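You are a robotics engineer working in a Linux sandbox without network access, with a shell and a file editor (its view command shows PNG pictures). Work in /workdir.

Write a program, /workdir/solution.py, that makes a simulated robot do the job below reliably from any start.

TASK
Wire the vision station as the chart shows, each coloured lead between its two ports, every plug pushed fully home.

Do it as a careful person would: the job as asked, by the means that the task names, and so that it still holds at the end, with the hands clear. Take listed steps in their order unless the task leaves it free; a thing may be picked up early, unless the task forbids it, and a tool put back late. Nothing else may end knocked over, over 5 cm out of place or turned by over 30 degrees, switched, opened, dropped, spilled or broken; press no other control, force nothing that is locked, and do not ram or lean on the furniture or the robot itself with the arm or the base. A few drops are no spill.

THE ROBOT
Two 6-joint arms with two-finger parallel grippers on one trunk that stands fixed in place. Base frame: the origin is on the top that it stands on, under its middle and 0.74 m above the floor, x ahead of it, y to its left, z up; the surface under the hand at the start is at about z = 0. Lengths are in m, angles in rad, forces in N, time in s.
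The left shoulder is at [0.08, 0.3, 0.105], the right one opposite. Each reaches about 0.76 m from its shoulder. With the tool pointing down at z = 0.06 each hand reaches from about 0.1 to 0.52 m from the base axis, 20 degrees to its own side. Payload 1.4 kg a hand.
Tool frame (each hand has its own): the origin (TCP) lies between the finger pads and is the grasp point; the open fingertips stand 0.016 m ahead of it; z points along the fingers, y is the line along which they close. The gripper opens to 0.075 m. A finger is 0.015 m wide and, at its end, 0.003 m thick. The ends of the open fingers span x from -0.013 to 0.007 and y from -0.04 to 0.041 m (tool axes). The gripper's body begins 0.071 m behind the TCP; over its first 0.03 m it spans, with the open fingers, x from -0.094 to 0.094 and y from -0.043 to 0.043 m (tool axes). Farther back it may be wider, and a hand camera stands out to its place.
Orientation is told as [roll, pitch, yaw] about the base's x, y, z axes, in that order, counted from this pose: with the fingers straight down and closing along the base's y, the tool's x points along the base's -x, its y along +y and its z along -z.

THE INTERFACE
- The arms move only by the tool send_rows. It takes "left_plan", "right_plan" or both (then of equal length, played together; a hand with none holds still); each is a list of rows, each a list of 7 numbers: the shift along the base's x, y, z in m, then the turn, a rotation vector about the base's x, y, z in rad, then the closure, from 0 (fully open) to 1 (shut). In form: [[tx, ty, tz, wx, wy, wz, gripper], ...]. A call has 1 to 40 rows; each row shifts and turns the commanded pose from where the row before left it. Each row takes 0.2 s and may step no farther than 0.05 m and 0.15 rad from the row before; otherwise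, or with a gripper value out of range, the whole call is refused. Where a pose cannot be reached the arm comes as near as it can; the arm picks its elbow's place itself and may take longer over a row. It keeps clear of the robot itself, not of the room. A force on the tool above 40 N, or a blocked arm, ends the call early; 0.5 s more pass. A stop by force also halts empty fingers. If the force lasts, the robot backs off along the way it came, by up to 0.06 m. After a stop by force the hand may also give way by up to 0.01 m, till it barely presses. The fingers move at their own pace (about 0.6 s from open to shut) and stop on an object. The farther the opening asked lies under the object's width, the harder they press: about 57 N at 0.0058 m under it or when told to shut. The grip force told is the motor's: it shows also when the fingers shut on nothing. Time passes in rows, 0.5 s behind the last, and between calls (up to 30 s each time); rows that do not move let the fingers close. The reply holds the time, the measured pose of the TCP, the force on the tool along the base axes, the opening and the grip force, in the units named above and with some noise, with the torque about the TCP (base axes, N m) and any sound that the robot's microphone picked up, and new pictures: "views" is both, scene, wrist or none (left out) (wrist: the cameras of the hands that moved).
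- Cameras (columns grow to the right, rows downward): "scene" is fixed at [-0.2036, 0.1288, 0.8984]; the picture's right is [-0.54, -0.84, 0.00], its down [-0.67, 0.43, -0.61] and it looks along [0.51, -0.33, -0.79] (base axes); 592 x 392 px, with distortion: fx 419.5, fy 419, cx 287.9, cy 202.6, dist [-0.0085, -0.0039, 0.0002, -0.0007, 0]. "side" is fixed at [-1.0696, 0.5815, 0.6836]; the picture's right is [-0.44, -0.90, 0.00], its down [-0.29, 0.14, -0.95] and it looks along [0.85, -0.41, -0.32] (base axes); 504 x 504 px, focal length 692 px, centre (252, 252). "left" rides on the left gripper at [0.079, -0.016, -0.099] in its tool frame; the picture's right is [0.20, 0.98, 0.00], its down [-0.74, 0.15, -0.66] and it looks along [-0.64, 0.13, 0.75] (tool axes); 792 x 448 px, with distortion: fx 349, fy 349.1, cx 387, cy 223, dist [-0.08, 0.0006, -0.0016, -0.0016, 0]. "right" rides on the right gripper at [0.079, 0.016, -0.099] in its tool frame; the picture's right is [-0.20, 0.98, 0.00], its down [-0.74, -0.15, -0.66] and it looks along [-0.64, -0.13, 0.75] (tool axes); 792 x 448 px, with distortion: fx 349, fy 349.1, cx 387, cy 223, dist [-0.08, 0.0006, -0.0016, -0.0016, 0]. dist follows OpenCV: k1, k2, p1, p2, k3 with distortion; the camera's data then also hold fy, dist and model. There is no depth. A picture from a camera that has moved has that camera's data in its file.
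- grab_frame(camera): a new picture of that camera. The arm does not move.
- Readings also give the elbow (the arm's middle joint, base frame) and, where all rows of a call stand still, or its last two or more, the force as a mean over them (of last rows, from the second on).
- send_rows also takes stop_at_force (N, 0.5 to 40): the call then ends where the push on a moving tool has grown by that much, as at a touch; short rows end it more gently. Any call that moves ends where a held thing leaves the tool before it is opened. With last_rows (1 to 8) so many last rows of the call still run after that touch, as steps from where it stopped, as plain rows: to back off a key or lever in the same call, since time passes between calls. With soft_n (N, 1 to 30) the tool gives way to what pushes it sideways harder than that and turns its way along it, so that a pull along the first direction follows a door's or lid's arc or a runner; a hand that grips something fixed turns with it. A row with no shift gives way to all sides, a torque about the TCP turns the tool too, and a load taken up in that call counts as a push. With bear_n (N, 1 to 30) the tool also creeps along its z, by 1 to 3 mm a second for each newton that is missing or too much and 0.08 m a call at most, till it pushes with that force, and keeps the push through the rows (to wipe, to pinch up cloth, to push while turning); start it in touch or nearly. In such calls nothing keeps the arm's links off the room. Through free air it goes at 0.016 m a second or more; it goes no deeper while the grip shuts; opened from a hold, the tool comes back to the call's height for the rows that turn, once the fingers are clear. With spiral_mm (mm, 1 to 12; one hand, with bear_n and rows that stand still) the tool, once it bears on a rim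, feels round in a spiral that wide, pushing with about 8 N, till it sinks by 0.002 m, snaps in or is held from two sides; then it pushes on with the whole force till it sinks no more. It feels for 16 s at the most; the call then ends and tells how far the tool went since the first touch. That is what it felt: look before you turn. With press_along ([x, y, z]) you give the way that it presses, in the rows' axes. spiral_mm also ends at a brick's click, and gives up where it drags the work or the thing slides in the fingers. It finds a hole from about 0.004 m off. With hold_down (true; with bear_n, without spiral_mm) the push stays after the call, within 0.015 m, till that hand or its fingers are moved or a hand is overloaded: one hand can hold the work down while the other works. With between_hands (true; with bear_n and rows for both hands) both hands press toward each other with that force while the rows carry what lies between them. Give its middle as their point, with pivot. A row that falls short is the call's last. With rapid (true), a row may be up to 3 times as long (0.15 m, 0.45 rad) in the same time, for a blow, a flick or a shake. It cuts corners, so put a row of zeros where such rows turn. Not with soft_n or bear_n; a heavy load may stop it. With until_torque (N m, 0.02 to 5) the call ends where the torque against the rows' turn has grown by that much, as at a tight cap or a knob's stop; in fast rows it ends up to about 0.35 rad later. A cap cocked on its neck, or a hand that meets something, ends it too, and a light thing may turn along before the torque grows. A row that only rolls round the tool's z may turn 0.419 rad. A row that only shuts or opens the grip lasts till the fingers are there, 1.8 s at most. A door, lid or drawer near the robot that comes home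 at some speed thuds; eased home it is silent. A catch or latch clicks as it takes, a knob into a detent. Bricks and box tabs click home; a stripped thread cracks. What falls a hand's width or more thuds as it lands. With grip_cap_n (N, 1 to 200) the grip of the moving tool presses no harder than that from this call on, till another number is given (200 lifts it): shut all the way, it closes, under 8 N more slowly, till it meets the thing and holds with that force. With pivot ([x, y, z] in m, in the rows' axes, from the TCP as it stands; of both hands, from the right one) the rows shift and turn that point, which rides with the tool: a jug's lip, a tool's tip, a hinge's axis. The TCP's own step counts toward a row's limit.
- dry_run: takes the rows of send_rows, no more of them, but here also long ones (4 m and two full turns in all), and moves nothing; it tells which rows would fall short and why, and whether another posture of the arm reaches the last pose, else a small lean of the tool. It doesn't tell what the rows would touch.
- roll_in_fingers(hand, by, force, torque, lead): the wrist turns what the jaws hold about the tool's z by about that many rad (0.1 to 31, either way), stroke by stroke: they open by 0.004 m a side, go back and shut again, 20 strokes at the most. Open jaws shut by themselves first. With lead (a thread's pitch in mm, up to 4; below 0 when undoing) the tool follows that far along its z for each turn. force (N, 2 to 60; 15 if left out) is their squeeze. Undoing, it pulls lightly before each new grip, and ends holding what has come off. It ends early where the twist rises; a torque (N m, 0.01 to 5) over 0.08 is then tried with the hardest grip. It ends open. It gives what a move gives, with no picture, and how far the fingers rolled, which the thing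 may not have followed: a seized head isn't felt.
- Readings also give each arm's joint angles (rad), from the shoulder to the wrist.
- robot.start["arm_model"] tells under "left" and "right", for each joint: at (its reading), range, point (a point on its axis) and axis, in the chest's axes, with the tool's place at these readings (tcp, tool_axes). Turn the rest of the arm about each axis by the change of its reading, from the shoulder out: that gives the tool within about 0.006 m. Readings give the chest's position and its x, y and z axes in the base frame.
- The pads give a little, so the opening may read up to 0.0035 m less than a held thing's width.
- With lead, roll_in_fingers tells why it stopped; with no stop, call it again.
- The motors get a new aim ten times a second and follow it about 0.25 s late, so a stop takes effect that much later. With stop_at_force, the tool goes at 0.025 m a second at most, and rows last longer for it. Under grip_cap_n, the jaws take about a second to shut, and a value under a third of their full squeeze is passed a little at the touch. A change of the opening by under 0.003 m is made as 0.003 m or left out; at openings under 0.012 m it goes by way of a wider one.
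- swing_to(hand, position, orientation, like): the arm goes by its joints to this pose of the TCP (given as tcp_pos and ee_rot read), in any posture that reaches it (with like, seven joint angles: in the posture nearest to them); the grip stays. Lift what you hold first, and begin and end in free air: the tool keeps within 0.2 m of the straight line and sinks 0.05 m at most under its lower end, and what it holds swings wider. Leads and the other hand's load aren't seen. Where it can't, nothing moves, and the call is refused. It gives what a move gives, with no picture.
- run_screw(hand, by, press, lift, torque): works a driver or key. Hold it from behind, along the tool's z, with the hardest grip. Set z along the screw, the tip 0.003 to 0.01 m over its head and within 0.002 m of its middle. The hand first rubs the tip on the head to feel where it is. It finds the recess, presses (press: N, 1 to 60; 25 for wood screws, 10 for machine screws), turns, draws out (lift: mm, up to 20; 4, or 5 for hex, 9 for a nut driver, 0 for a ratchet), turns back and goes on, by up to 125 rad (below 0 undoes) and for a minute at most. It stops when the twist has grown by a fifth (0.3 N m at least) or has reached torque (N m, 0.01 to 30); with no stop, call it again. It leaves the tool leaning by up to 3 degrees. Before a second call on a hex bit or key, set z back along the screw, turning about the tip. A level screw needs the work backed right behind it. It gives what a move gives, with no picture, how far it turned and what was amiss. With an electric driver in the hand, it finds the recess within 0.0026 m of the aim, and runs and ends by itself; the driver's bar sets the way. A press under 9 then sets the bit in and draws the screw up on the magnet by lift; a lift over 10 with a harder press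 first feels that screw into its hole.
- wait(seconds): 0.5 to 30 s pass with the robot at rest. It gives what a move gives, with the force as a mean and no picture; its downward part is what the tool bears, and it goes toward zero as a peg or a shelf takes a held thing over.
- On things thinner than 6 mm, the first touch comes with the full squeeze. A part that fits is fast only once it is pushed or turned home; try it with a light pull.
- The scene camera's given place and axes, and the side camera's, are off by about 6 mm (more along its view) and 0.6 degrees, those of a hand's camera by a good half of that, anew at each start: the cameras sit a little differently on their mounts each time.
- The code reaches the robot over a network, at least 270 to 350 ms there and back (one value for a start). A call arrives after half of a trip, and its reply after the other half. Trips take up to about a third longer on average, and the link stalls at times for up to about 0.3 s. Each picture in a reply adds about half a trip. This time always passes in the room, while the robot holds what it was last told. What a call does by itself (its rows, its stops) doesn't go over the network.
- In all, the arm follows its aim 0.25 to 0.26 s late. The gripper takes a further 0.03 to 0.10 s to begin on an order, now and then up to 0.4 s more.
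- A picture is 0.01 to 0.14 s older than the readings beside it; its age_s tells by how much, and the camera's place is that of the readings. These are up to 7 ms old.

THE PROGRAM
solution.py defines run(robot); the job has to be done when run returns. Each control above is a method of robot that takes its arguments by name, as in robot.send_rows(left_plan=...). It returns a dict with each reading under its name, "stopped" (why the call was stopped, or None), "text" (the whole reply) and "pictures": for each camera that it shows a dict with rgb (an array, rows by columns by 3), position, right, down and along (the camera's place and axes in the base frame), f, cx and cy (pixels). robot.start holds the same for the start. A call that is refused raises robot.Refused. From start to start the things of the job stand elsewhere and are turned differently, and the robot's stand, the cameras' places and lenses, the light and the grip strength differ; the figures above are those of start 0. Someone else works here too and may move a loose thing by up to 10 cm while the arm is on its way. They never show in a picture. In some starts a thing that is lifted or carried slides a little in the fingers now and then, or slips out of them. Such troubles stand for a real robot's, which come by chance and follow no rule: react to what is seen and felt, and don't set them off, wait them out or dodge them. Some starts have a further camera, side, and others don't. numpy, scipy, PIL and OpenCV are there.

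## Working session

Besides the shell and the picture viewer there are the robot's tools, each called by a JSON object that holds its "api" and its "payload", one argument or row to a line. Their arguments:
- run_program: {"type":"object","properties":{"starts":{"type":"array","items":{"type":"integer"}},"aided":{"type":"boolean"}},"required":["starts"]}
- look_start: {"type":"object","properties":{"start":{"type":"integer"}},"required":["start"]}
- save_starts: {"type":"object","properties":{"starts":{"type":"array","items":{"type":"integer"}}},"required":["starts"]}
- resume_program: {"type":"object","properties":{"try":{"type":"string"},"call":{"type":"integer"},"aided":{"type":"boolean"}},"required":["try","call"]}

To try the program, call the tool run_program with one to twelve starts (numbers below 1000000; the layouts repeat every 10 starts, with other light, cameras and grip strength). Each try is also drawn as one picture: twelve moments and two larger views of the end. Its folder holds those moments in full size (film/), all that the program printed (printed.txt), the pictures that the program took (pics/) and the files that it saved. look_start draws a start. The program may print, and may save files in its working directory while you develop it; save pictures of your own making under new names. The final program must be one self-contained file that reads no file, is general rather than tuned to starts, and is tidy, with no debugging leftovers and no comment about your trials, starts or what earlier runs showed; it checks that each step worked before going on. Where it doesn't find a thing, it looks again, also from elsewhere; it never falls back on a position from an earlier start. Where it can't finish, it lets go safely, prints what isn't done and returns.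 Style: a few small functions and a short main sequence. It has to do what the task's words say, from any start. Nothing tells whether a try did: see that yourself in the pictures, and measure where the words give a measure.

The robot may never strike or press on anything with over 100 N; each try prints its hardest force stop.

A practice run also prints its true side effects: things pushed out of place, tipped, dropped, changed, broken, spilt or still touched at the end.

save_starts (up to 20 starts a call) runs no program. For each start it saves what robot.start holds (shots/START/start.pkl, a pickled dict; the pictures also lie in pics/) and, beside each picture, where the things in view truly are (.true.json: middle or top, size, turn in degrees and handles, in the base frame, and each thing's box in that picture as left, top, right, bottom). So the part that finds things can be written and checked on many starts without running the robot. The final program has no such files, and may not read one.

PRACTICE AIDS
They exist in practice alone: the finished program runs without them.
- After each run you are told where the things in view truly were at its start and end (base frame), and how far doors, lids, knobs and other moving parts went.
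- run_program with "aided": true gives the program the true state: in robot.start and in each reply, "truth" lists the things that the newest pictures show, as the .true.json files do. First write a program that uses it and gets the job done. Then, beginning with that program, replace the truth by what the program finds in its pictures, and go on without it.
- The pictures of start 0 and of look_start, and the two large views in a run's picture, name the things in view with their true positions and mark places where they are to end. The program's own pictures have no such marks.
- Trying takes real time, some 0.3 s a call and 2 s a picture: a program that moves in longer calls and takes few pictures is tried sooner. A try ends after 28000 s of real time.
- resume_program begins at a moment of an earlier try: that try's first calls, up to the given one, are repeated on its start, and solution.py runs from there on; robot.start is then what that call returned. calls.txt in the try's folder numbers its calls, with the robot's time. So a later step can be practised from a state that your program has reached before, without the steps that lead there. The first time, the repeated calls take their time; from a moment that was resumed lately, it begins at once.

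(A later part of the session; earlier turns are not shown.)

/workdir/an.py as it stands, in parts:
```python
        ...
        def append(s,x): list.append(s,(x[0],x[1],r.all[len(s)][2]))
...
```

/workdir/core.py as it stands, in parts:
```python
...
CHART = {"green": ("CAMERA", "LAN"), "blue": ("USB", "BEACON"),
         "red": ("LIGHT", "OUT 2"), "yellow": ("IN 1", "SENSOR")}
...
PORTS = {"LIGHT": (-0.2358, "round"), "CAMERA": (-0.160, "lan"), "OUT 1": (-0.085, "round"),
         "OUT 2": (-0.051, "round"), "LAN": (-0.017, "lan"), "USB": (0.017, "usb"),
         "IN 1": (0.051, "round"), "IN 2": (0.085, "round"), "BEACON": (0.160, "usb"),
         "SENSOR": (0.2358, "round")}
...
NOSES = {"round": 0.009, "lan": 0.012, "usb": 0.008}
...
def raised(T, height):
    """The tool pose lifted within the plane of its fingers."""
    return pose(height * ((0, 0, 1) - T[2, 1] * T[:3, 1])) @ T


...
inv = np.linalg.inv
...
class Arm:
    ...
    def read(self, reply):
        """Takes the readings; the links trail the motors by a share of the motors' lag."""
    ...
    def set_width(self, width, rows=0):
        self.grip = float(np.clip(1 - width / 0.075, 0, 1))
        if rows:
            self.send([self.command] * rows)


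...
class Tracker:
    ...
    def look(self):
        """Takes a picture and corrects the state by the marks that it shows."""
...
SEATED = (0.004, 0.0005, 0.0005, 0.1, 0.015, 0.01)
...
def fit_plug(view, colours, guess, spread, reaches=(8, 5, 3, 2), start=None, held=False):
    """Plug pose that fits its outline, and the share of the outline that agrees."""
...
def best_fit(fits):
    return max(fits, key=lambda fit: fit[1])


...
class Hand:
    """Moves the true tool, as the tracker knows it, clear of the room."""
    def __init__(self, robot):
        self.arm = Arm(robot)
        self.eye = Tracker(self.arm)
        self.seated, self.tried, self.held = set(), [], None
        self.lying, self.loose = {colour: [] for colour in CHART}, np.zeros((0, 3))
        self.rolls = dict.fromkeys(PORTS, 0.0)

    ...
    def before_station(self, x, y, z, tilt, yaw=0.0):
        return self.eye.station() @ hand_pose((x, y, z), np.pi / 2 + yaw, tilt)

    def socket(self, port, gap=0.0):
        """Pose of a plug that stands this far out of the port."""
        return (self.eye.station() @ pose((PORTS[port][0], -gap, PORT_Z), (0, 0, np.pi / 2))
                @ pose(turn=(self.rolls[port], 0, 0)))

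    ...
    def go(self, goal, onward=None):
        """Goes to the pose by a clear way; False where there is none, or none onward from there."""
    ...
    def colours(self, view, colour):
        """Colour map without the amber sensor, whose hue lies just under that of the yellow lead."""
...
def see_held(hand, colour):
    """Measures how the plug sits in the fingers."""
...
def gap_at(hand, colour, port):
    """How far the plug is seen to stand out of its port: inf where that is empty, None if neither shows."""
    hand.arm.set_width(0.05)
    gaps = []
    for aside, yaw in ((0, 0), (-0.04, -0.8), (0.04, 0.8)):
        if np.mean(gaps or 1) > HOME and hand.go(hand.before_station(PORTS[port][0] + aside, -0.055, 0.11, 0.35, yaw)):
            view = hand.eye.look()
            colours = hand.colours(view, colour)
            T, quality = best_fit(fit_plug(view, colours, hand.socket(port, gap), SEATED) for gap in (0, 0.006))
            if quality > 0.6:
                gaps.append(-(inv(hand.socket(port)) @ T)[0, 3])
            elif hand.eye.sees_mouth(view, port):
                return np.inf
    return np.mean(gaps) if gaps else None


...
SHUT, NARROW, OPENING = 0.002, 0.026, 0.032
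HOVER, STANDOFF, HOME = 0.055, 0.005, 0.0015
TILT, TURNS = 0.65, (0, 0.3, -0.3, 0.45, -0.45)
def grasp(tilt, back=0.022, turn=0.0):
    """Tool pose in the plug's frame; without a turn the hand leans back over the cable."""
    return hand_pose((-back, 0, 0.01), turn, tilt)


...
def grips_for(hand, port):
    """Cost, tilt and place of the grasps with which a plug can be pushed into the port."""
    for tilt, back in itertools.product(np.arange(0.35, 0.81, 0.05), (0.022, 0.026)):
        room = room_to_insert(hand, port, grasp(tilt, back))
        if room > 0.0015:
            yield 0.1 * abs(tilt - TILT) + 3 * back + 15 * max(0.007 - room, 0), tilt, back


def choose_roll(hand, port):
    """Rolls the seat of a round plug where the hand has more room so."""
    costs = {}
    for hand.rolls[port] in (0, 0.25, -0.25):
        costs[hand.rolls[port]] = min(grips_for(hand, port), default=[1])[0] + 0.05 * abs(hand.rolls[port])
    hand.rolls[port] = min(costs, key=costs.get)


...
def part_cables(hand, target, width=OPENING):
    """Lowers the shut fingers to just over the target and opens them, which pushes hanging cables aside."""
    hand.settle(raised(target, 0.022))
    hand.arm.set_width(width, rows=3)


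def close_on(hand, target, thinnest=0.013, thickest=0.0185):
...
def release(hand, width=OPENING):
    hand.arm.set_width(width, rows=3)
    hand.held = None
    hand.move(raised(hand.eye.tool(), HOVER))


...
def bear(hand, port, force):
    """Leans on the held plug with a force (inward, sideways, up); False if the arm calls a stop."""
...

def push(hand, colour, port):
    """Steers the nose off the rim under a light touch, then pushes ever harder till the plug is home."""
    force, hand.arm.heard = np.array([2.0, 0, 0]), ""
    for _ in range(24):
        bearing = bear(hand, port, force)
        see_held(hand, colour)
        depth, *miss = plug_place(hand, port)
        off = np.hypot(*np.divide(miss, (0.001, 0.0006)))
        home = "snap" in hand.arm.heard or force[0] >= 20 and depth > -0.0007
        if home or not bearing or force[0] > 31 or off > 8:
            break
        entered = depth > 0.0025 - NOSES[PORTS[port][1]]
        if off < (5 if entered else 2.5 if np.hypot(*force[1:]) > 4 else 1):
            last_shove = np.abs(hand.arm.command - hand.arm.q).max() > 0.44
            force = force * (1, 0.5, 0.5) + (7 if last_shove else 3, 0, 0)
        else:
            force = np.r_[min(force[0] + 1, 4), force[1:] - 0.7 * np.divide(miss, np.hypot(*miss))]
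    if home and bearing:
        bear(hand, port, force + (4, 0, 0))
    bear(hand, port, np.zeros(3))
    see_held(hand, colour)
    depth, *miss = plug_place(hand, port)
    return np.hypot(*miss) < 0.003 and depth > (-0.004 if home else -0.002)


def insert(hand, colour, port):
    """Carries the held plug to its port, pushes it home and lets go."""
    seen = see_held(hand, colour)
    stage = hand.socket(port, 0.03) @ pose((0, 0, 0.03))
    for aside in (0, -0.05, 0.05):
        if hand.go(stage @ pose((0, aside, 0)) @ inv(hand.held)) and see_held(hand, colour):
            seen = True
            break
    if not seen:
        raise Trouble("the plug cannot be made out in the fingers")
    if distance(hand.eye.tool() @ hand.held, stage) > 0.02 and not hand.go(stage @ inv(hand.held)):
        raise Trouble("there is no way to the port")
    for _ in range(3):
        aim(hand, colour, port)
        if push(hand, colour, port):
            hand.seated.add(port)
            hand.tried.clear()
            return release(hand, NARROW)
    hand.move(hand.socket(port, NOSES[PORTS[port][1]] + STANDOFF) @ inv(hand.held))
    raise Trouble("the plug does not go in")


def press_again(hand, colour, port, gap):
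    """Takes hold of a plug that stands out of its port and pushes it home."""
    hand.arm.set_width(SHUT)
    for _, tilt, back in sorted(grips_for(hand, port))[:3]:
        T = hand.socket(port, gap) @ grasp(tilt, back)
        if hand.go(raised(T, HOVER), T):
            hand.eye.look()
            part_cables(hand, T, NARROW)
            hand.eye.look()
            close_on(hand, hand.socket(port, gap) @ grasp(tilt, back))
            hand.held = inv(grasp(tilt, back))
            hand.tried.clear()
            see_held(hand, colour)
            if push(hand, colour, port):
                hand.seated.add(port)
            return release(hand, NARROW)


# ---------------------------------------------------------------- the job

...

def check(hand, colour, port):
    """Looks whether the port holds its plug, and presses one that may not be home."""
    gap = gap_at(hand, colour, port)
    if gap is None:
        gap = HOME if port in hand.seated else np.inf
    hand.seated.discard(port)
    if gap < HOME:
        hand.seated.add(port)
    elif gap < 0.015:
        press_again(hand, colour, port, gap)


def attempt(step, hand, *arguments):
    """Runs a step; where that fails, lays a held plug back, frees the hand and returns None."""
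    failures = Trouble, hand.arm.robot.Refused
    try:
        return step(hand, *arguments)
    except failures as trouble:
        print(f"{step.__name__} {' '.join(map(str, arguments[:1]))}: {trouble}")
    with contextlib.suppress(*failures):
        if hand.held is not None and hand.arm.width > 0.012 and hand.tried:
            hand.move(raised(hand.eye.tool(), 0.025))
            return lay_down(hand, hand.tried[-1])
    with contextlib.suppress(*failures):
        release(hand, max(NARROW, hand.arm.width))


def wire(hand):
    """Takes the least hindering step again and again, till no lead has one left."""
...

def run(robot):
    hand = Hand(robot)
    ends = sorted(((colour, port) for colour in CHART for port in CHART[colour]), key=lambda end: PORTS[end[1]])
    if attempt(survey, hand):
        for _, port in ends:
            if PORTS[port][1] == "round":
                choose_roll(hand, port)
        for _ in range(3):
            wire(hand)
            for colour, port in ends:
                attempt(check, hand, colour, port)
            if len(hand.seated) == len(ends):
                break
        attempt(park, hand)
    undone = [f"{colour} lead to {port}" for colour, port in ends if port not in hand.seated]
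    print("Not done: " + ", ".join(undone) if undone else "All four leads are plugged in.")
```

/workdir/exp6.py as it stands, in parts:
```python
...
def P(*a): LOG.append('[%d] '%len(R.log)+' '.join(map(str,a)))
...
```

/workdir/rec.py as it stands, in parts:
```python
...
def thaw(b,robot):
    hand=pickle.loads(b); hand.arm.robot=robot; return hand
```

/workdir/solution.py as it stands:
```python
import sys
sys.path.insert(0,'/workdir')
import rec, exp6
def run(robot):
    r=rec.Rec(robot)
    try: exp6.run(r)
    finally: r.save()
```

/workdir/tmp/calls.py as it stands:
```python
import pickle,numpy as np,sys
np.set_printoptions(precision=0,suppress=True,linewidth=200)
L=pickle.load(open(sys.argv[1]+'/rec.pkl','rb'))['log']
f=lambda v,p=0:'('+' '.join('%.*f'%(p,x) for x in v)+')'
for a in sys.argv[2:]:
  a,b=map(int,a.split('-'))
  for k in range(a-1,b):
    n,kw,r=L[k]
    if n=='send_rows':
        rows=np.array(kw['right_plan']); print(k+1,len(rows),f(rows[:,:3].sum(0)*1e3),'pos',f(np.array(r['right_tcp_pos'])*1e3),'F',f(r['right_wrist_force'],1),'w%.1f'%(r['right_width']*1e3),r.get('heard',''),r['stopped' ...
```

```bash
cd /workdir; cp core.py tmp/core_022.py; python - <<'E'
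import re
s=open('core.py').read()
def rep(a,b):
    global s
    assert s.count(a)==1,(s.count(a),a)
    s=s.replace(a,b)
rep('''def push(hand, colour, port):''','''def harder(arm, force):
    """The next force of a push; the last one that the wrist can give is a shove."""
    last = np.abs(arm.command - arm.q).max() > 0.43
    return force * (1, 0.5, 0.5) + (7 if last else 3, 0, 0)


def push(hand, colour, port):''')
rep('''            last_shove = np.abs(hand.arm.command - hand.arm.q).max() > 0.44
            force = force * (1, 0.5, 0.5) + (7 if last_shove else 3, 0, 0)
''','''            force = harder(hand.arm, force)
''')
rep("bear(hand, port, force + (4, 0, 0))","bear(hand, port, harder(hand.arm, force + (1, 0, 0)))")
rep("self.seated, self.tried, self.held = set(), [], None","self.seated, self.pressed, self.tried, self.held = set(), set(), [], None")
rep("HOVER, STANDOFF, HOME = 0.055, 0.005, 0.0015","HOVER, STANDOFF = 0.055, 0.005\nSURELY_HOME, HOME = 0.0009, 0.0016")
rep("np.mean(gaps or 1) > HOME","np.mean(gaps or 1) > SURELY_HOME")
rep('''            if push(hand, colour, port):
                hand.seated.add(port)
            return release(hand, NARROW)


# ---''','''            push(hand, colour, port)
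            return release(hand, NARROW)


# ---''')
a=s.index("def check(hand"); b=s.index("def attempt(")
s=s[:a]+'''def check(hand, colour, port):
    """Tells whether the port's plug is seen to be home, and presses one that may not be."""
    gap = gap_at(hand, colour, port)
    if gap is None:
        return port in hand.seated
    if gap > NOSES[PORTS[port][1]]:
        hand.seated.discard(port)
        return False
    hand.seated.add(port)
    if gap < (HOME if port in hand.pressed else SURELY_HOME):
        return True
    hand.pressed.add(port)
    press_again(hand, colour, port, gap)
    return False


'''+s[b:]
a=s.index("def run(robot)")
s=s[:a]+'''def run(robot):
    hand = Hand(robot)
    undone = ends = sorted(((colour, port) for colour in CHART for port in CHART[colour]),
                           key=lambda end: PORTS[end[1]])
    if attempt(survey, hand):
        for _, port in ends:
            if PORTS[port][1] == "round":
                choose_roll(hand, port)
        for _ in range(4):
            if undone:
                wire(hand)
                undone = [end for end in ends if not attempt(check, hand, *end)]
        attempt(park, hand)
    for colour, port in undone:
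        print(f"Not done: the {colour} lead is not home in {port}.")
    if not undone:
        print("All four leads are plugged in.")
'''
open('core.py','w').write(s)
E
cat > exp7.py <<'E'
"""dev: resume"""
import core, rec, pickle, exp6
from core import *
from exp6 import f1,P
def views(h,colour,port):
    out=[]; h.arm.set_width(0.05)
    for aside,yaw in ((0,0),(-0.04,-0.8),(0.04,0.8)):
        g='-'
        if h.go(h.before_station(PORTS[port][0]+aside,-0.055,0.11,0.35,yaw)):
            view=h.eye.look(); colours=h.colours(view,colour)
            T,q=best_fit(fit_plug(view,colours,h.socket(port,gap),SEATED) for gap in (0,0.006))
            g='%.1f(q%.2f s%d)'%(-(inv(h.socket(port))@T)[0,3]*1e3,q,h.eye.seen)
        out.append(g)
    P('views',port,*out)
def main(robot):
    x=robot.start['right_tcp_pos'][0]
    d,k=('022_start6',451) if x<0.19 else ('022_start9',425)
    h=rec.thaw(pickle.load(open('/workdir/runs/%s/snaps.pkl'%d,'rb'))[k],robot); h.pressed=set()
    ends=sorted(((c,p) for c in CHART for p in CHART[c]),key=lambda e:PORTS[e[1]])
    for c,p in ends:
        views(h,c,p)
        core.attempt(core.press_again,h,c,p,0.0005)
    for c,p in ends: views(h,c,p)
    core.attempt(park,h)
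def run(robot): exp6.run(robot,main)
E
cp solution.py tmp/stub.py; sed -i 's/exp6/exp7/g' solution.py; python -c "import exp7"; python tmp/calls.py runs/022_start6 451-451;  python tmp/calls.py runs/022_start9 425-425
```

```text
451 7 (10 -14 56) pos (176 70 99) F (-1.4 0.0 -0.3) w26.0   
425 7 (-3 -1 60) pos (223 23 111) F (-0.2 -1.3 -1.5) w26.0   
```

{"api": "resume_program", "payload": {
  "try": "022_start6",
  "call": 451,
  "aided": true
}}

```text
start 6: the program ran to its end; ended at 785 s after 140 calls; force stops 1, the hardest at 52 N; side effects: none; picture: runs/023_start6/film.png
truly, at the start (base frame, m): green lead middle [0.129, -0.108, 0.005]; green plug middle [0.235, -0.101, 0.008], turned -36.0 degrees; green plug middle [0.115, 0.006, 0.008], turned -36.0 degrees; red lead middle [-0.012, 0.105, 0.004]; red plug middle [0.095, 0.124, 0.008], turned -33.0 degrees; red plug middle [-0.039, 0.211, 0.008], turned -33.0 degrees; yellow lead middle [0.493, -0.385, 0.004]; yellow plug middle [0.493, -0.276, 0.008], turned -47.0 degrees; yellow plug middle [0.602, -0.392, 0.008], turned -47.0 degrees; blue lead middle [0.204, -0.158, 0.004]; blue plug middle [0.193, -0.05, 0.008], turned -40.0 degrees; blue plug middle [0.314, -0.154, 0.008], turned -42.0 degrees; wiring chart middle [0.547, 0.082, 0.191], turned -46.0 degrees
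truly, at the end (base frame, m): green lead middle [0.232, -0.068, 0.034]; green plug middle [0.315, -0.058, 0.041], turned -43.0 degrees; green plug middle [0.215, 0.045, 0.042], turned -45.0 degrees; red lead middle [0.176, -0.017, 0.035]; red plug middle [0.29, -0.034, 0.041], turned -46.0 degrees; red plug middle [0.16, 0.097, 0.041], turned -45.0 degrees; yellow lead middle [0.378, -0.22, 0.034]; yellow plug middle [0.363, -0.106, 0.042], turned -43.0 degrees; yellow plug middle [0.493, -0.236, 0.042], turned -45.0 degrees; blue lead middle [0.329, -0.172, 0.029]; blue plug middle [0.338, -0.082, 0.042], turned -46.0 degrees; blue plug middle [0.439, -0.183, 0.042], turned -46.0 degrees; wiring chart middle [0.547, 0.082, 0.191], turned -46.0 degrees
[] troubles -1 cpu 9
```

{"api": "resume_program", "payload": {
  "try": "022_start9",
  "call": 425,
  "aided": true
}}

```text
start 9: the program ran to its end; ended at 749 s after 134 calls; force stops 0; side effects: none; picture: runs/024_start9/film.png
truly, at the start (base frame, m): green lead middle [0.234, -0.172, 0.004]; green plug middle [0.343, -0.153, 0.008], turned -34.0 degrees; green plug middle [0.21, -0.064, 0.008], turned -34.0 degrees; red lead middle [0.187, -0.066, 0.004]; red plug middle [0.296, -0.055, 0.008], turned -37.0 degrees; red plug middle [0.168, 0.042, 0.008], turned -37.0 degrees; yellow lead middle [0.445, -0.524, 0.004]; yellow plug middle [0.392, -0.428, 0.008], turned -18.0 degrees; yellow plug middle [0.544, -0.478, 0.008], turned -18.0 degrees; blue lead middle [0.366, -0.315, 0.004]; blue plug middle [0.392, -0.21, 0.008], turned -61.0 degrees; blue plug middle [0.469, -0.35, 0.008], turned -61.0 degrees; wiring chart middle [0.543, 0.051, 0.191], turned -45.0 degrees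; leaflet middle [0.821, 0.284, 0.133], turned 135.0 degrees
truly, at the end (base frame, m): green lead middle [0.28, -0.132, 0.034]; green plug middle [0.386, -0.127, 0.042], turned -45.0 degrees; green plug middle [0.285, -0.026, 0.042], turned -45.0 degrees; red lead middle [0.248, -0.087, 0.033]; red plug middle [0.361, -0.104, 0.042], turned -45.0 degrees; red plug middle [0.231, 0.026, 0.042], turned -45.0 degrees; yellow lead middle [0.449, -0.29, 0.037]; yellow plug middle [0.433, -0.176, 0.042], turned -44.0 degrees; yellow plug middle [0.563, -0.307, 0.043], turned -45.0 degrees; blue lead middle [0.405, -0.257, 0.032]; blue plug middle [0.409, -0.152, 0.042], turned -45.0 degrees; blue plug middle [0.51, -0.254, 0.042], turned -44.0 degrees; wiring chart middle [0.543, 0.051, 0.191], turned -45.0 degrees; leaflet middle [0.821, 0.284, 0.133], turned 135.0 degrees
[] troubles -1 cpu 7
```

```bash
cd /workdir; cat runs/023_start6/log.txt | cut -c1-130 | head -50; echo; cat runs/024_start9/log.txt | cut -c1-130 | head -50
```

```text
[9] views LIGHT -1.4(q0.99 s19) 0.9(q0.99 s5) -0.8(q0.99 s10)
[9]  > press_again
[18] views CAMERA 0.4(q1.00 s24) -0.1(q1.00 s9) -0.0(q0.97 s15)
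[18]  > press_again
[27] views OUT 2 1.4(q1.00 s21) 0.8(q1.00 s12) 1.1(q1.00 s16)
[27]  > press_again
[36] views LAN 1.7(q0.98 s22) 1.4(q1.00 s16) 1.3(q1.00 s18)
[36]  > press_again
[45] views USB -0.6(q0.99 s20) -0.5(q1.00 s16) 0.5(q1.00 s15)
[45]  > press_again
[54] views IN 1 1.0(q1.00 s24) 0.3(q1.00 s15) 0.5(q1.00 s13)
[54]  > press_again
[63] views BEACON -0.1(q1.00 s15) -0.1(q1.00 s9) 0.9(q0.99 s8)
[63]  > press_again
[69]   no route (276 -55 110 y46)
[69] views SENSOR -0.1(q0.95 s13) -0.5(q0.85 s7) -
[69]  > press_again
[78] views LIGHT -0.9(q0.94 s18) 0.8(q0.97 s6) -0.9(q0.97 s10)
[87] views CAMERA 0.5(q0.98 s24) -0.2(q1.00 s9) -0.1(q0.99 s15)
[96] views OUT 2 0.8(q0.98 s22) 0.9(q0.99 s12) 0.7(q1.00 s17)
[105] views LAN 1.2(q0.96 s20) 1.5(q1.00 s14) 0.9(q0.99 s15)
[114] views USB -0.3(q1.00 s20) -0.3(q1.00 s16) 0.2(q0.99 s15)
[123] views IN 1 0.3(q0.97 s22) 0.3(q1.00 s15) 0.6(q1.00 s14)
[132] views BEACON -0.2(q1.00 s17) -0.1(q1.00 s10) 0.9(q1.00 s8)
[138]   no route (276 -55 110 y46)
[138] views SENSOR 0.6(q0.89 s12) -0.4(q0.89 s7) -

[9] views LIGHT 0.5(q0.99 s19) 0.8(q1.00 s6) -0.6(q1.00 s9)
[9]  > press_again
[18] views CAMERA -0.0(q1.00 s23) -0.1(q0.99 s8) 0.2(q0.99 s14)
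[18]  > press_again
[27] views OUT 2 -0.5(q1.00 s21) -0.1(q0.99 s11) -0.6(q1.00 s17)
[27]  > press_again
[36] views LAN -0.9(q1.00 s22) -0.7(q0.97 s12) -0.4(q0.98 s16)
[36]  > press_again
[45] views USB -0.2(q1.00 s23) -0.3(q1.00 s15) 0.1(q1.00 s15)
[45]  > press_again
[54] views IN 1 0.0(q1.00 s22) -0.3(q1.00 s16) 0.1(q1.00 s14)
[54]  > press_again
[60]   no route (200 -55 110 y46)
[60] views BEACON -0.3(q1.00 s17) -0.2(q1.00 s8) -
[60]  > press_again
[66]   no route (276 -55 110 y46)
[66] views SENSOR -0.6(q0.98 s12) -0.6(q0.98 s7) -
[66]  > press_again
[75] views LIGHT 0.3(q0.99 s17) 0.9(q1.00 s6) -0.8(q1.00 s9)
[84] views CAMERA 0.1(q1.00 s23) -0.4(q0.99 s8) 0.0(q1.00 s16)
[93] views OUT 2 -0.2(q1.00 s25) -0.2(q1.00 s11) -0.7(q1.00 s16)
[102] views LAN -0.9(q1.00 s22) -0.6(q0.99 s12) -0.6(q0.99 s16)
[111] views USB 0.0(q1.00 s22) -0.4(q0.99 s15) -0.0(q1.00 s16)
[120] views IN 1 -0.0(q1.00 s22) -0.5(q1.00 s16) 0.4(q1.00 s12)
[126]   no route (200 -55 110 y46)
[126] views BEACON -0.1(q1.00 s19) -0.2(q1.00 s8) -
[132]   no route (276 -55 110 y46)
[132] views SENSOR -0.8(q1.00 s12) -0.7(q1.00 s7) -
```

```bash
cd /workdir; python - <<'E'
s=open('core.py').read()
a=s.index("def press_again("); b=s.index("# ---------------------------------------------------------------- the job")
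s=s[:a]+'''def press_again(hand, colour, port, gap):
    """Takes hold of a plug that stands out of its port and pushes it home."""
    hand.arm.set_width(SHUT)
    for _, tilt, back in sorted(grips_for(hand, port), key=lambda grip: grip[0] - 0.15 * grip[1])[:4]:
        T = hand.socket(port, gap) @ grasp(tilt, back)
        if hand.go(raised(T, HOVER), T):
            hand.tried.clear()
            hand.eye.look()
            part_cables(hand, T, NARROW)
            hand.eye.look()
            close_on(hand, hand.socket(port, gap) @ grasp(tilt, back))
            hand.held = inv(grasp(tilt, back))
            see_held(hand, colour)
            push(hand, colour, port)
            return release(hand, NARROW)


'''+s[b:]
a=s.index("def check(hand"); b=s.index("def attempt(")
s=s[:a]+'''def check(hand, colour, port):
    """Tells whether the port's plug is seen to be home, and presses one that may not be."""
    gap = gap_at(hand, colour, port)
    if gap is None:
        return port in hand.seated
    hand.seated.discard(port)
    home = gap < (HOME if port in hand.pressed else SURELY_HOME)
    if gap < NOSES[PORTS[port][1]]:
        if not home:
            hand.pressed.add(port)
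            attempt(press_again, hand, colour, port, gap)
        hand.seated.add(port)
    return home


'''+s[b:]
open('core.py','w').write(s)
s=open('exp7.py').read()
s=s.replace("""        views(h,c,p)
        core.attempt(core.press_again,h,c,p,0.0005)
""","""        core.gap_at(h,c,p)
        h.seated.discard(p); core.attempt(core.press_again,h,c,p,0.0005); h.seated.add(p)
""")
open('exp7.py','w').write(s)
E
python -c "import exp7"
```

```text
(no output)
```

{"api": "resume_program", "payload": {
  "try": "022_start6",
  "call": 451,
  "aided": true
}}

```text
start 6: the program ran to its end; ended at 1011 s after 342 calls; force stops 1, the hardest at 51 N; side effects: none; picture: runs/025_start6/film.png
truly, at the start (base frame, m): green lead middle [0.129, -0.108, 0.005]; green plug middle [0.235, -0.101, 0.008], turned -36.0 degrees; green plug middle [0.115, 0.006, 0.008], turned -36.0 degrees; red lead middle [-0.012, 0.105, 0.004]; red plug middle [0.095, 0.124, 0.008], turned -33.0 degrees; red plug middle [-0.039, 0.211, 0.008], turned -33.0 degrees; yellow lead middle [0.493, -0.385, 0.004]; yellow plug middle [0.493, -0.276, 0.008], turned -47.0 degrees; yellow plug middle [0.602, -0.392, 0.008], turned -47.0 degrees; blue lead middle [0.204, -0.158, 0.004]; blue plug middle [0.193, -0.05, 0.008], turned -40.0 degrees; blue plug middle [0.314, -0.154, 0.008], turned -42.0 degrees; wiring chart middle [0.547, 0.082, 0.191], turned -46.0 degrees
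truly, at the end (base frame, m): green lead middle [0.231, -0.068, 0.035]; green plug middle [0.316, -0.056, 0.042], turned -45.0 degrees; green plug middle [0.215, 0.045, 0.042], turned -44.0 degrees; red lead middle [0.175, -0.017, 0.037]; red plug middle [0.289, -0.034, 0.042], turned -46.0 degrees; red plug middle [0.16, 0.097, 0.042], turned -45.0 degrees; yellow lead middle [0.378, -0.219, 0.032]; yellow plug middle [0.363, -0.106, 0.042], turned -45.0 degrees; yellow plug middle [0.492, -0.236, 0.041], turned -45.0 degrees; blue lead middle [0.329, -0.171, 0.031]; blue plug middle [0.338, -0.082, 0.042], turned -45.0 degrees; blue plug middle [0.439, -0.183, 0.042], turned -46.0 degrees; wiring chart middle [0.547, 0.082, 0.191], turned -46.0 degrees
[] troubles -1 cpu 21
```

{"api": "resume_program", "payload": {
  "try": "022_start9",
  "call": 425,
  "aided": true
}}

```text
start 9: the program ran to its end; ended at 977 s after 332 calls; force stops 0; side effects: none; picture: runs/026_start9/film.png
truly, at the start (base frame, m): green lead middle [0.234, -0.172, 0.004]; green plug middle [0.343, -0.153, 0.008], turned -34.0 degrees; green plug middle [0.21, -0.064, 0.008], turned -34.0 degrees; red lead middle [0.187, -0.066, 0.004]; red plug middle [0.296, -0.055, 0.008], turned -37.0 degrees; red plug middle [0.168, 0.042, 0.008], turned -37.0 degrees; yellow lead middle [0.445, -0.524, 0.004]; yellow plug middle [0.392, -0.428, 0.008], turned -18.0 degrees; yellow plug middle [0.544, -0.478, 0.008], turned -18.0 degrees; blue lead middle [0.366, -0.315, 0.004]; blue plug middle [0.392, -0.21, 0.008], turned -61.0 degrees; blue plug middle [0.469, -0.35, 0.008], turned -61.0 degrees; wiring chart middle [0.543, 0.051, 0.191], turned -45.0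 degrees; leaflet middle [0.821, 0.284, 0.133], turned 135.0 degrees
truly, at the end (base frame, m): green lead middle [0.28, -0.132, 0.035]; green plug middle [0.386, -0.127, 0.042], turned -45.0 degrees; green plug middle [0.285, -0.026, 0.042], turned -45.0 degrees; red lead middle [0.248, -0.087, 0.034]; red plug middle [0.361, -0.104, 0.042], turned -45.0 degrees; red plug middle [0.231, 0.026, 0.042], turned -45.0 degrees; yellow lead middle [0.449, -0.29, 0.036]; yellow plug middle [0.433, -0.176, 0.042], turned -45.0 degrees; yellow plug middle [0.563, -0.306, 0.042], turned -45.0 degrees; blue lead middle [0.406, -0.257, 0.032]; blue plug middle [0.409, -0.152, 0.042], turned -45.0 degrees; blue plug middle [0.51, -0.254, 0.042], turned -44.0 degrees; wiring chart middle [0.543, 0.051, 0.191], turned -45.0 degrees; leaflet middle [0.821, 0.284, 0.133], turned 135.0 degrees
[] troubles -1 cpu 22
```

```bash
cd /workdir; for d in runs/025_start6 runs/026_start9; do grep -v ' \. ' $d/log.txt | grep -v press_again | cut -c1-130; done; python - <<'E'
import pickle,glob,re,numpy as np
for d in ['runs/025_start6','runs/026_start9']:
    L=pickle.load(open(d+'/rec.pkl','rb'))['log']
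    for k,(n,kw,r) in enumerate(L):
        if r and r.get('stopped'): print(d,k+1,len(kw['right_plan']),r['stopped'][:90])
E
```

```text
[3] gap LIGHT -1.3
[30]   PUSH LIGHT True aimed (-0.7 -0.2 0.2) end (-1.2 -0.2 0.2) steps 8 light 2 Fmax 20 
[35] gap CAMERA 0.4
[62]   PUSH CAMERA True aimed (0.3 -0.1 0.2) end (0.1 0.1 0.3) steps 8 light 2 Fmax 20 
[73] gap OUT 2 1.0
[103]   PUSH OUT 2 True aimed (0.3 -0.4 -0.6) end (-0.2 0.3 0.2) steps 8 light 2 Fmax 17 
[114] gap LAN 1.2
[139]   PUSH LAN True aimed (-0.5 0.0 -0.8) end (1.0 0.0 -0.4) steps 7 light 2 Fmax 21 snap
[144] gap USB -0.5
[172]   PUSH USB True aimed (-0.1 -0.4 0.0) end (-0.2 -0.4 0.2) steps 8 light 2 Fmax 23 
[177] gap IN 1 0.8
[204]   PUSH IN 1 True aimed (-0.9 -0.1 0.2) end (-0.5 -0.1 0.2) steps 8 light 2 Fmax 23 
[209] gap BEACON 0.0
[236]   PUSH BEACON True aimed (0.3 -0.3 -0.1) end (0.2 -0.3 0.1) steps 8 light 2 Fmax 21 
[241] gap SENSOR -0.1
[269]   PUSH SENSOR True aimed (0.1 -0.6 0.5) end (0.4 1.0 -2.5) steps 8 light 2 Fmax 21 
[280] views LIGHT -1.0(q1.00 s15) 1.0(q0.98 s4) -1.2(q1.00 s10)
[289] views CAMERA 0.3(q0.98 s24) -0.1(q0.99 s9) 0.1(q0.97 s15)
[298] views OUT 2 0.6(q1.00 s25) 0.6(q1.00 s12) 0.7(q0.98 s18)
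[307] views LAN -0.4(q1.00 s22) -0.4(q1.00 s12) -0.5(q1.00 s15)
[316] views USB -0.4(q1.00 s22) -0.4(q0.99 s16) -0.2(q0.99 s19)
[325] views IN 1 0.2(q1.00 s24) -0.3(q1.00 s15) 0.3(q0.99 s15)
[334] views BEACON -0.2(q0.96 s18) -0.5(q1.00 s9) 0.3(q0.99 s10)
[340]   no route (276 -55 110 y46)
[340] views SENSOR 2.7(q0.92 s12) 0.1(q0.95 s6) -
[3] gap LIGHT 0.5
[30]   PUSH LIGHT True aimed (-0.4 0.1 0.0) end (0.5 0.4 -0.0) steps 8 light 2 Fmax 25 
[35] gap CAMERA -0.0
[62]   PUSH CAMERA True aimed (1.0 0.6 0.1) end (0.5 0.6 0.2) steps 8 light 2 Fmax 21 
[67] gap OUT 2 -0.4
[94]   PUSH OUT 2 True aimed (0.5 -0.2 0.1) end (0.3 -0.1 0.2) steps 8 light 2 Fmax 21 
[99] gap LAN -0.5
[126]   PUSH LAN True aimed (1.1 -0.0 -0.0) end (1.2 0.1 -0.2) steps 8 light 2 Fmax 22 
[131] gap USB -0.1
[158]   PUSH USB True aimed (-0.1 0.1 0.2) end (-0.4 0.1 0.3) steps 8 light 2 Fmax 24 
[163] gap IN 1 -0.2
[190]   PUSH IN 1 True aimed (-0.3 0.0 0.2) end (-0.4 -0.1 0.3) steps 8 light 2 Fmax 20 
[195] gap BEACON -0.0
[229]   PUSH BEACON True aimed (-1.0 -0.1 0.2) end (-1.2 -0.2 0.4) steps 12 light 2 Fmax 35 
[234] gap SENSOR -0.4
[262]   PUSH SENSOR True aimed (-1.3 0.4 0.4) end (1.2 0.4 0.2) steps 8 light 2 Fmax 24 
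[273] views LIGHT -0.1(q1.00 s18) 0.9(q0.99 s6) -0.8(q1.00 s9)
[282] views CAMERA -0.2(q0.99 s24) -0.2(q0.99 s8) 0.0(q1.00 s15)
[291] views OUT 2 -0.7(q1.00 s21) 0.1(q1.00 s12) -0.9(q1.00 s16)
[300] views LAN -1.0(q1.00 s21) -0.9(q1.00 s11) -0.8(q1.00 s15)
[309] views USB -0.1(q1.00 s22) -0.2(q1.00 s13) -0.1(q1.00 s15)
[318] views IN 1 -0.4(q1.00 s22) -0.6(q1.00 s16) 0.2(q1.00 s15)
[324]   no route (200 -55 110 y46)
[324] views BEACON -0.3(q1.00 s18) -0.0(q1.00 s8) -
[330]   no route (276 -55 110 y46)
[330] views SENSOR 0.2(q0.99 s12) -0.7(q1.00 s7) -
runs/025_start6 100 2 stopped in row 2 (right hand): the arm was blocked; the commanded pose is now the measured
runs/025_start6 170 6 stopped in row 4 (right hand): the force on the tool passed its limit at 51 N (the reading
```

```bash
cd /workdir; awk -F'[][]' '$2>=150 && $2<=173' runs/025_start6/log.txt | cut -c1-150; python tmp/calls.py runs/025_start6 163-174 2>&1 | cut -c1-160;  python - <<'E'
import pickle,numpy as np
np.set_printoptions(precision=4,suppress=True,linewidth=150)
L=pickle.load(open('runs/025_start6/rec.pkl','rb'))['log']
for k in (155,165,167,169,170,171):
    n,kw,r=L[k-1]
    print(k,n,r.get('clock'),r.get('right_joint angles'),r.get('right_tcp_pos'),r.get('right_ee_rot'),r.get('right_torque'))
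print(np.array(L[169][1]['right_plan'])); print(L[169][2]['text'][-400:])
E
awk -F'[][]' '$2>=80 && $2<=104' runs/025_start6/log.txt | cut -c1-150; python tmp/calls.py runs/025_start6 94-105 2>&1 | cut -c1-160
```

```text
[154]   . held True (-3.0 0.7 -3.7 -0.5 9.1 0.0) seen 18
[156]     . cmd (2.0 0.0 0.0) F (-4.7 0.0 2.7) at (-0.3 -0.3 0.1 -0.1 0.1 -0.2)  18 
[158]     . cmd (5.0 0.0 0.0) F (-8.2 0.7 2.0) at (-0.5 -0.2 0.2 0.0 0.1 -0.2)  18 
[160]     . cmd (8.0 0.0 0.0) F (-13.0 1.2 0.4) at (-0.3 -0.2 0.1 -0.2 0.1 -0.3)  17 
[162]     . cmd (11.0 0.0 0.0) F (-15.8 -0.2 3.6) at (-0.4 -0.3 0.1 -0.2 0.1 -0.5)  18 
[164]     . cmd (14.0 0.0 0.0) F (-18.5 0.9 2.1) at (-0.4 -0.2 0.2 -0.1 0.1 -0.1)  17 
[166]     . cmd (17.0 0.0 0.0) F (-21.6 1.4 2.9) at (-0.3 -0.3 0.1 -0.2 0.2 -0.4)  18 
[168]     . cmd (20.0 0.0 0.0) F (-23.3 1.2 3.1) at (-0.4 -0.2 0.2 -0.1 0.1 -0.2)  17 
[172]     . cmd (0.0 0.0 0.0) F (-0.9 0.6 2.0) at (-0.2 -0.4 0.2 1.2 0.0 -1.1)  17 
[172]   PUSH USB True aimed (-0.1 -0.4 0.0) end (-0.2 -0.4 0.2) steps 8 light 2 Fmax 23 
163 2 (9 9 18) pos (338 -87 48) F (-13.6 -12.5 2.1) w16.1   
165 2 (8 9 19) pos (338 -86 48) F (-16.2 -14.3 2.9) w16.1   
167 2 (7 7 20) pos (339 -86 49) F (-17.3 -15.7 3.1) w16.1   
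169 2 (8 9 27) pos (340 -85 49) F (-21.7 -20.8 1.2) w16.1   
170 6 (-76 -72 -141) pos (337 -90 45) F (1.0 1.3 3.9) w16.1  stopped in row 4 (right hand): the force on the tool passed its limit at 51 N (the readings are fro
173 3 (0 0 0) pos (338 -90 46) F (0.5 0.6 1.3) w26.1   
174 7 (3 -1 62) pos (338 -93 96) F (-0.5 0.6 -2.0) w26.1   
155 send_rows 778.0 [0.593, -0.105, 0.0, 2.402, 0.093, 1.422, -0.147] [0.3377, -0.0909, 0.0454] [0.009, -0.765, 0.794] [0.01, -0.01, -0.01]
165 send_rows 787.1 [0.599, -0.106, 0.0, 2.4, 0.08, 1.415, -0.136] [0.3384, -0.0863, 0.0482] [0.022, -0.78, 0.787] [-0.09, 0.08, -0.12]
167 send_rows 789.0 [0.599, -0.106, 0.0, 2.4, 0.075, 1.415, -0.133] [0.3389, -0.0858, 0.0486] [0.025, -0.784, 0.786] [-0.18, 0.09, -0.16]
169 send_rows 790.8 [0.599, -0.106, 0.0, 2.4, 0.073, 1.415, -0.131] [0.3395, -0.0852, 0.049] [0.026, -0.787, 0.782] [-0.15, 0.05, -0.18]
170 send_rows 792.8 [0.588, -0.08, 0.0, 2.356, 0.157, 1.41, -0.134] [0.3371, -0.0905, 0.0451] [0.044, -0.723, 0.764] [-0.03, 0.01, 0.03]
171 wait 795.1 [0.588, -0.08, 0.0, 2.356, 0.157, 1.41, -0.134] [0.3371, -0.0904, 0.0452] [0.044, -0.723, 0.764] [0.01, -0.01, 0.0]
[[-0.0081 -0.009  -0.0273 -0.0602  0.0845 -0.012   1.    ]
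 [-0.0101 -0.0103 -0.0261 -0.0607  0.0841 -0.0119  1.    ]
 [-0.012  -0.0115 -0.0246 -0.0612  0.0838 -0.0117  1.    ]
 [-0.0138 -0.0126 -0.0229 -0.0616  0.0835 -0.0113  1.    ]
 [-0.0155 -0.0136 -0.021  -0.062   0.0832 -0.0109  1.    ]
 [-0.017  -0.0145 -0.0189 -0.0624  0.0829 -0.0105  1.    ]]
t_elbow: [0.0587, -0.3009, 0.3679]
right joints allow a turn about the tool's z of: [2.269, -1.92]
chest position: [-0.0001, -0.0, 0.1052]
chest axes: [[1.0, 0.0, 0.0], [0.0, 1.0, 0.0], [0.0, 0.0, 1.0]]
stops so far: 5, the hardest at 52 N
stopped in row 4 (right hand): the force on the tool passed its limit at 51 N (the readings are from after the stop); the commanded pose is now the measured one
[85]   . held True (-1.0 0.3 -3.4 -0.9 7.2 -0.4) seen 15
[87]     . cmd (2.0 0.0 0.0) F (-3.8 1.1 -4.0) at (0.3 -0.8 -1.8 -0.1 2.4 -1.3)  15 
[89]     . cmd (5.0 0.0 0.0) F (-0.7 0.7 -0.6) at (0.4 -0.1 -0.3 -0.9 -2.4 0.8)  15 
[91]     . cmd (8.0 0.0 0.0) F (-10.1 0.4 -1.9) at (0.5 0.1 -0.0 -0.2 -0.7 1.2)  15 
[93]     . cmd (11.0 0.0 0.0) F (-12.7 -0.6 -2.2) at (0.4 0.1 0.0 0.3 -0.5 0.6)  15 
[95]     . cmd (14.0 0.0 0.0) F (-16.6 -0.7 -3.1) at (0.2 0.2 0.1 0.2 -0.2 0.4)  15 
[97]     . cmd (17.0 0.0 0.0) F (-16.0 0.6 -6.0) at (-0.1 0.3 0.2 0.3 -0.2 0.6)  15 
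[99]     . cmd (20.0 0.0 0.0) F (-14.8 -0.3 -6.2) at (0.7 0.2 0.2 0.2 -0.6 0.3)  15 
[103]     . cmd (0.0 0.0 0.0) F (-1.0 -0.6 -0.5) at (-0.2 0.3 0.2 1.3 -0.3 -1.0)  15 
[103]   PUSH OUT 2 True aimed (0.3 -0.4 -0.6) end (-0.2 0.3 0.2) steps 8 light 2 Fmax 17 
94 2 (9 10 19) pos (291 -43 48) F (-11.2 -12.3 -3.1) w16.1   
96 2 (8 8 20) pos (291 -43 49) F (-11.7 -10.9 -6.0) w16.1   
98 2 (7 7 21) pos (292 -41 49) F (-10.2 -10.7 -6.2) w16.1   
100 2 (15 15 59) pos (289 -45 47) F (2.7 1.6 -5.8) w16.1  stopped in row 2 (right hand): the arm was blocked; the commanded pose is now the measured one 
102 2 (-1 1 -1) pos (288 -44 46) F (-0.3 -1.1 -0.5) w16.1   
104 3 (0 0 0) pos (290 -42 48) F (0.4 -0.2 0.7) w26.0   
105 7 (3 0 63) pos (295 -40 106) F (-0.4 0.1 -1.0) w26.0   
```

```bash
cd /workdir; python - <<'E'
import pickle,numpy as np,glob,re
out=[]
for d in sorted(glob.glob('runs/02[0-2]_start*'))+['runs/025_start6','runs/026_start9']:
    L=pickle.load(open(d+'/rec.pkl','rb'))['log']
    log=open(d+'/log.txt').read()
    for k,p in re.findall(r"\[(\d+)\] +PUSH (.*?) (?:True|False)",log):
        k=int(k); sends=[j for j in range(k-7,k) if L[j][0]=='send_rows']
        j,i=sends[-1],sends[-2]
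        rows=np.array(L[j][1]['right_plan']); r=L[j][2]; b=L[i][2]
        if b['stopped']:
            rows=np.array(L[i][1]['right_plan']); out.append((9,d[5:],p,'blocked before',b['stopped'][:18],np.round(r['right_wrist_force'],0))); continue
        out.append((np.linalg.norm(rows[:,:3].sum(0)),d[5:],p,'rot %.2f'%np.linalg.norm(rows[:,3:6].sum(0)),'Fbefore %.0f'%np.linalg.norm(b['right_wrist_force']),'Fafter',np.round(r['right_wrist_force'],0),'dt %.1f'%(r['clock']-b['clock']),len(rows),(r['stopped'] or '')[:17]))
out.sort(key=lambda x:-x[0])
print(len(out),sum(o[0]==9 for o in out))
for o in [o for o in out if o[0]<9][:24]: print('%.3f'%o[0],*o[1:])
E
```

```text
149 5
0.187 022_start5 LIGHT rot 0.70 Fbefore 31 Fafter [-1.  0. -3.] dt 2.1 6 
0.182 022_start6 LIGHT rot 0.67 Fbefore 26 Fafter [-0. -1. -1.] dt 2.1 6 
0.180 022_start1 LAN rot 0.66 Fbefore 29 Fafter [ 2. -1. -2.] dt 2.0 6 
0.180 022_start7 CAMERA rot 0.65 Fbefore 27 Fafter [ 0. -1. -3.] dt 2.0 6 
0.179 026_start9 CAMERA rot 0.63 Fbefore 27 Fafter [-4. -2.  4.] dt 2.1 6 
0.178 026_start9 BEACON rot 0.73 Fbefore 35 Fafter [-1.  1. -4.] dt 2.7 6 
0.176 025_start6 USB rot 0.63 Fbefore 30 Fafter [1. 1. 4.] dt 2.0 6 stopped in row 4 
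0.175 025_start6 LIGHT rot 0.64 Fbefore 25 Fafter [-2. -3.  2.] dt 2.2 6 
0.174 022_start7 OUT 2 rot 0.64 Fbefore 30 Fafter [-2. -3. -2.] dt 2.1 6 
0.173 021_start14 USB rot 0.63 Fbefore 26 Fafter [ 0.  1. -3.] dt 2.7 6 
0.173 020_start7 CAMERA rot 0.63 Fbefore 27 Fafter [2. 1. 0.] dt 2.5 6 
0.173 022_start7 LIGHT rot 0.63 Fbefore 28 Fafter [ 1. -0. -1.] dt 2.0 6 
0.172 026_start9 OUT 2 rot 0.63 Fbefore 25 Fafter [ 3.  3. -2.] dt 2.1 6 
0.171 022_start4 LIGHT rot 0.63 Fbefore 24 Fafter [ 0.  1. -1.] dt 2.0 6 
0.171 025_start6 IN 1 rot 0.62 Fbefore 25 Fafter [ 2.  1. -2.] dt 2.0 6 
0.171 022_start7 USB rot 0.65 Fbefore 28 Fafter [ 1.  2. -2.] dt 2.0 6 
0.170 022_start9 USB rot 0.65 Fbefore 25 Fafter [ 0. -0. -3.] dt 2.0 6 
0.170 022_start6 OUT 2 rot 0.63 Fbefore 27 Fafter [ 1.  3. -1.] dt 2.4 6 stopped in row 6 
0.169 026_start9 LIGHT rot 0.61 Fbefore 31 Fafter [-1.  1.  4.] dt 2.2 6 
0.167 021_start6 IN 1 rot 0.63 Fbefore 23 Fafter [ 1.  0. -4.] dt 2.8 6 
0.167 022_start4 OUT 2 rot 0.60 Fbefore 27 Fafter [0. 1. 1.] dt 2.1 6 
0.166 025_start6 CAMERA rot 0.61 Fbefore 23 Fafter [1. 1. 1.] dt 2.1 6 
0.165 022_start5 USB rot 0.60 Fbefore 25 Fafter [-2.  0. -2.] dt 2.1 6 
0.165 026_start9 LAN rot 0.61 Fbefore 26 Fafter [-0.  1. -0.] dt 2.1 6 
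```

```bash
cd /workdir; cp exp7.py tmp/exp7_press.py; sed -n '1,3p;618,623p' runs/025_start6/calls.txt; wc -l runs/025_start6/calls.txt; python - <<'E'
import pickle,glob,collections
C=collections.Counter()
for d in sorted(glob.glob('runs/02[0-2]_start*')):
    L=pickle.load(open(d+'/rec.pkl','rb'))['log']
    for k,(n,kw,r) in enumerate(L):
        if r and 'snap' in r['text']: C[n]+=1
print(C)
E
cat > exp7.py <<'E'
import pickle, numpy as np
def run(robot):
    rows=pickle.load(open('/workdir/runs/025_start6/rec.pkl','rb'))['log'][169][1]['right_plan']
    r=robot.start
    print(r['right_wrist_force'],r['right_joint angles'])
    for row in rows:
        r=robot.send_rows(right_plan=[row])
        print(r['right_wrist_force'],r['right_joint angles'],r['stopped'])
        if r['stopped']: break
E
```

```text
1 1.9 s send_rows
2 2.2 s grab_frame
3 5.9 s send_rows
618 789.0 s send_rows
619 789.3 s grab_frame
620 790.8 s send_rows
621 792.8 s send_rows
622 795.1 s wait
623 795.4 s grab_frame
793 runs/025_start6/calls.txt
Counter({'send_rows': 117})
```

{"api": "resume_program", "payload": {
  "try": "025_start6",
  "call": 620
}}

```text
start 6: the program ran to its end; ended at 795 s after 3 calls; force stops 1, the hardest at 48 N; side effects: station blue lead a is still touched; picture: runs/027_start6/film.png
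truly, at the start (base frame, m): green lead middle [0.129, -0.108, 0.005]; green plug middle [0.235, -0.101, 0.008], turned -36.0 degrees; green plug middle [0.115, 0.006, 0.008], turned -36.0 degrees; red lead middle [-0.012, 0.105, 0.004]; red plug middle [0.095, 0.124, 0.008], turned -33.0 degrees; red plug middle [-0.039, 0.211, 0.008], turned -33.0 degrees; yellow lead middle [0.493, -0.385, 0.004]; yellow plug middle [0.493, -0.276, 0.008], turned -47.0 degrees; yellow plug middle [0.602, -0.392, 0.008], turned -47.0 degrees; blue lead middle [0.204, -0.158, 0.004]; blue plug middle [0.193, -0.05, 0.008], turned -40.0 degrees; blue plug middle [0.314, -0.154, 0.008], turned -42.0 degrees; wiring chart middle [0.547, 0.082, 0.191], turned -46.0 degrees
truly, at the end (base frame, m): green lead middle [0.231, -0.068, 0.035]; green plug middle [0.316, -0.056, 0.042], turned -45.0 degrees; green plug middle [0.215, 0.045, 0.042], turned -44.0 degrees; red lead middle [0.175, -0.017, 0.037]; red plug middle [0.289, -0.034, 0.042], turned -46.0 degrees; red plug middle [0.16, 0.097, 0.042], turned -45.0 degrees; yellow lead middle [0.378, -0.22, 0.034]; yellow plug middle [0.363, -0.106, 0.042], turned -43.0 degrees; yellow plug middle [0.493, -0.236, 0.042], turned -45.0 degrees; blue lead middle [0.329, -0.171, 0.03]; blue plug middle [0.338, -0.082, 0.042], turned -45.0 degrees; blue plug middle [0.439, -0.183, 0.042], turned -47.0 degrees; wiring chart middle [0.547, 0.082, 0.191], turned -46.0 degrees
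[-23.3, -20.9, 2.4] [0.599, -0.106, 0.0, 2.4, 0.073, 1.415, -0.131]
[-10.6, -10.2, 14.4] [0.595, -0.101, 0.0, 2.395, 0.106, 1.426, -0.134] None
[-19.0, -16.3, 26.8] [0.586, -0.077, 0.0, 2.374, 0.136, 1.412, -0.134] None
[-0.4, 0.3, -0.4] [0.585, -0.082, 0.0, 2.358, 0.155, 1.403, -0.134] stopped in row 1 (right hand): the force on the tool passed its limit at 48 N (the readings are from after the stop); the commanded pose is now the measured one
```

```bash
cd /workdir; cat > exp7.py <<'E'
import pickle, numpy as np
def run(robot):
    def show(n,r): print(n,r['right_wrist_force'],r['right_joint angles'],r['right_tcp_pos'],r['stopped'],r['text'].split('\n')[-1][:150])
    show('start',robot.start)
    show('wait',robot.wait(seconds=0.5))
    print(robot.dry_run(right_plan=[[0,0,0,0,0,0,1]])['text'][:400])
    show('zero',robot.send_rows(right_plan=[[0,0,0,0,0,0,1]]))
    show('zero',robot.send_rows(right_plan=[[0,0,0,0,0,0,1]]))
E
```

```text
(no output)
```

{"api": "resume_program", "payload": {
  "try": "025_start6",
  "call": 620
}}

```text
start 6: the program ran to its end; ended at 795 s after 4 calls; force stops 0; side effects: station blue lead a is still touched; picture: runs/028_start6/film.png
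truly, at the start (base frame, m): green lead middle [0.129, -0.108, 0.005]; green plug middle [0.235, -0.101, 0.008], turned -36.0 degrees; green plug middle [0.115, 0.006, 0.008], turned -36.0 degrees; red lead middle [-0.012, 0.105, 0.004]; red plug middle [0.095, 0.124, 0.008], turned -33.0 degrees; red plug middle [-0.039, 0.211, 0.008], turned -33.0 degrees; yellow lead middle [0.493, -0.385, 0.004]; yellow plug middle [0.493, -0.276, 0.008], turned -47.0 degrees; yellow plug middle [0.602, -0.392, 0.008], turned -47.0 degrees; blue lead middle [0.204, -0.158, 0.004]; blue plug middle [0.193, -0.05, 0.008], turned -40.0 degrees; blue plug middle [0.314, -0.154, 0.008], turned -42.0 degrees; wiring chart middle [0.547, 0.082, 0.191], turned -46.0 degrees
truly, at the end (base frame, m): green lead middle [0.23, -0.068, 0.035]; green plug middle [0.316, -0.056, 0.042], turned -45.0 degrees; green plug middle [0.215, 0.045, 0.042], turned -44.0 degrees; red lead middle [0.175, -0.017, 0.037]; red plug middle [0.289, -0.034, 0.042], turned -46.0 degrees; red plug middle [0.16, 0.097, 0.042], turned -45.0 degrees; yellow lead middle [0.378, -0.22, 0.034]; yellow plug middle [0.363, -0.106, 0.042], turned -43.0 degrees; yellow plug middle [0.493, -0.236, 0.042], turned -45.0 degrees; blue lead middle [0.328, -0.171, 0.031]; blue plug middle [0.338, -0.082, 0.042], turned -45.0 degrees; blue plug middle [0.439, -0.183, 0.042], turned -47.0 degrees; wiring chart middle [0.547, 0.082, 0.191], turned -46.0 degrees
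start [-23.3, -20.9, 2.4] [0.599, -0.106, 0.0, 2.4, 0.073, 1.415, -0.131] [0.3392, -0.0854, 0.0492] None stops so far: 4, the hardest at 52 N
wait [-0.4, 1.5, -3.5] [0.597, -0.106, 0.0, 2.398, 0.105, 1.422, -0.14] [0.3359, -0.0902, 0.0456] None stops so far: 4, the hardest at 52 N
every row is in reach
zero [-0.3, -0.3, -2.7] [0.597, -0.106, 0.0, 2.398, 0.105, 1.422, -0.14] [0.3359, -0.0902, 0.0456] None stops so far: 4, the hardest at 52 N
zero [0.6, 1.4, -1.2] [0.597, -0.106, 0.0, 2.398, 0.105, 1.422, -0.14] [0.3359, -0.0902, 0.0456] None stops so far: 4, the hardest at 52 N
```

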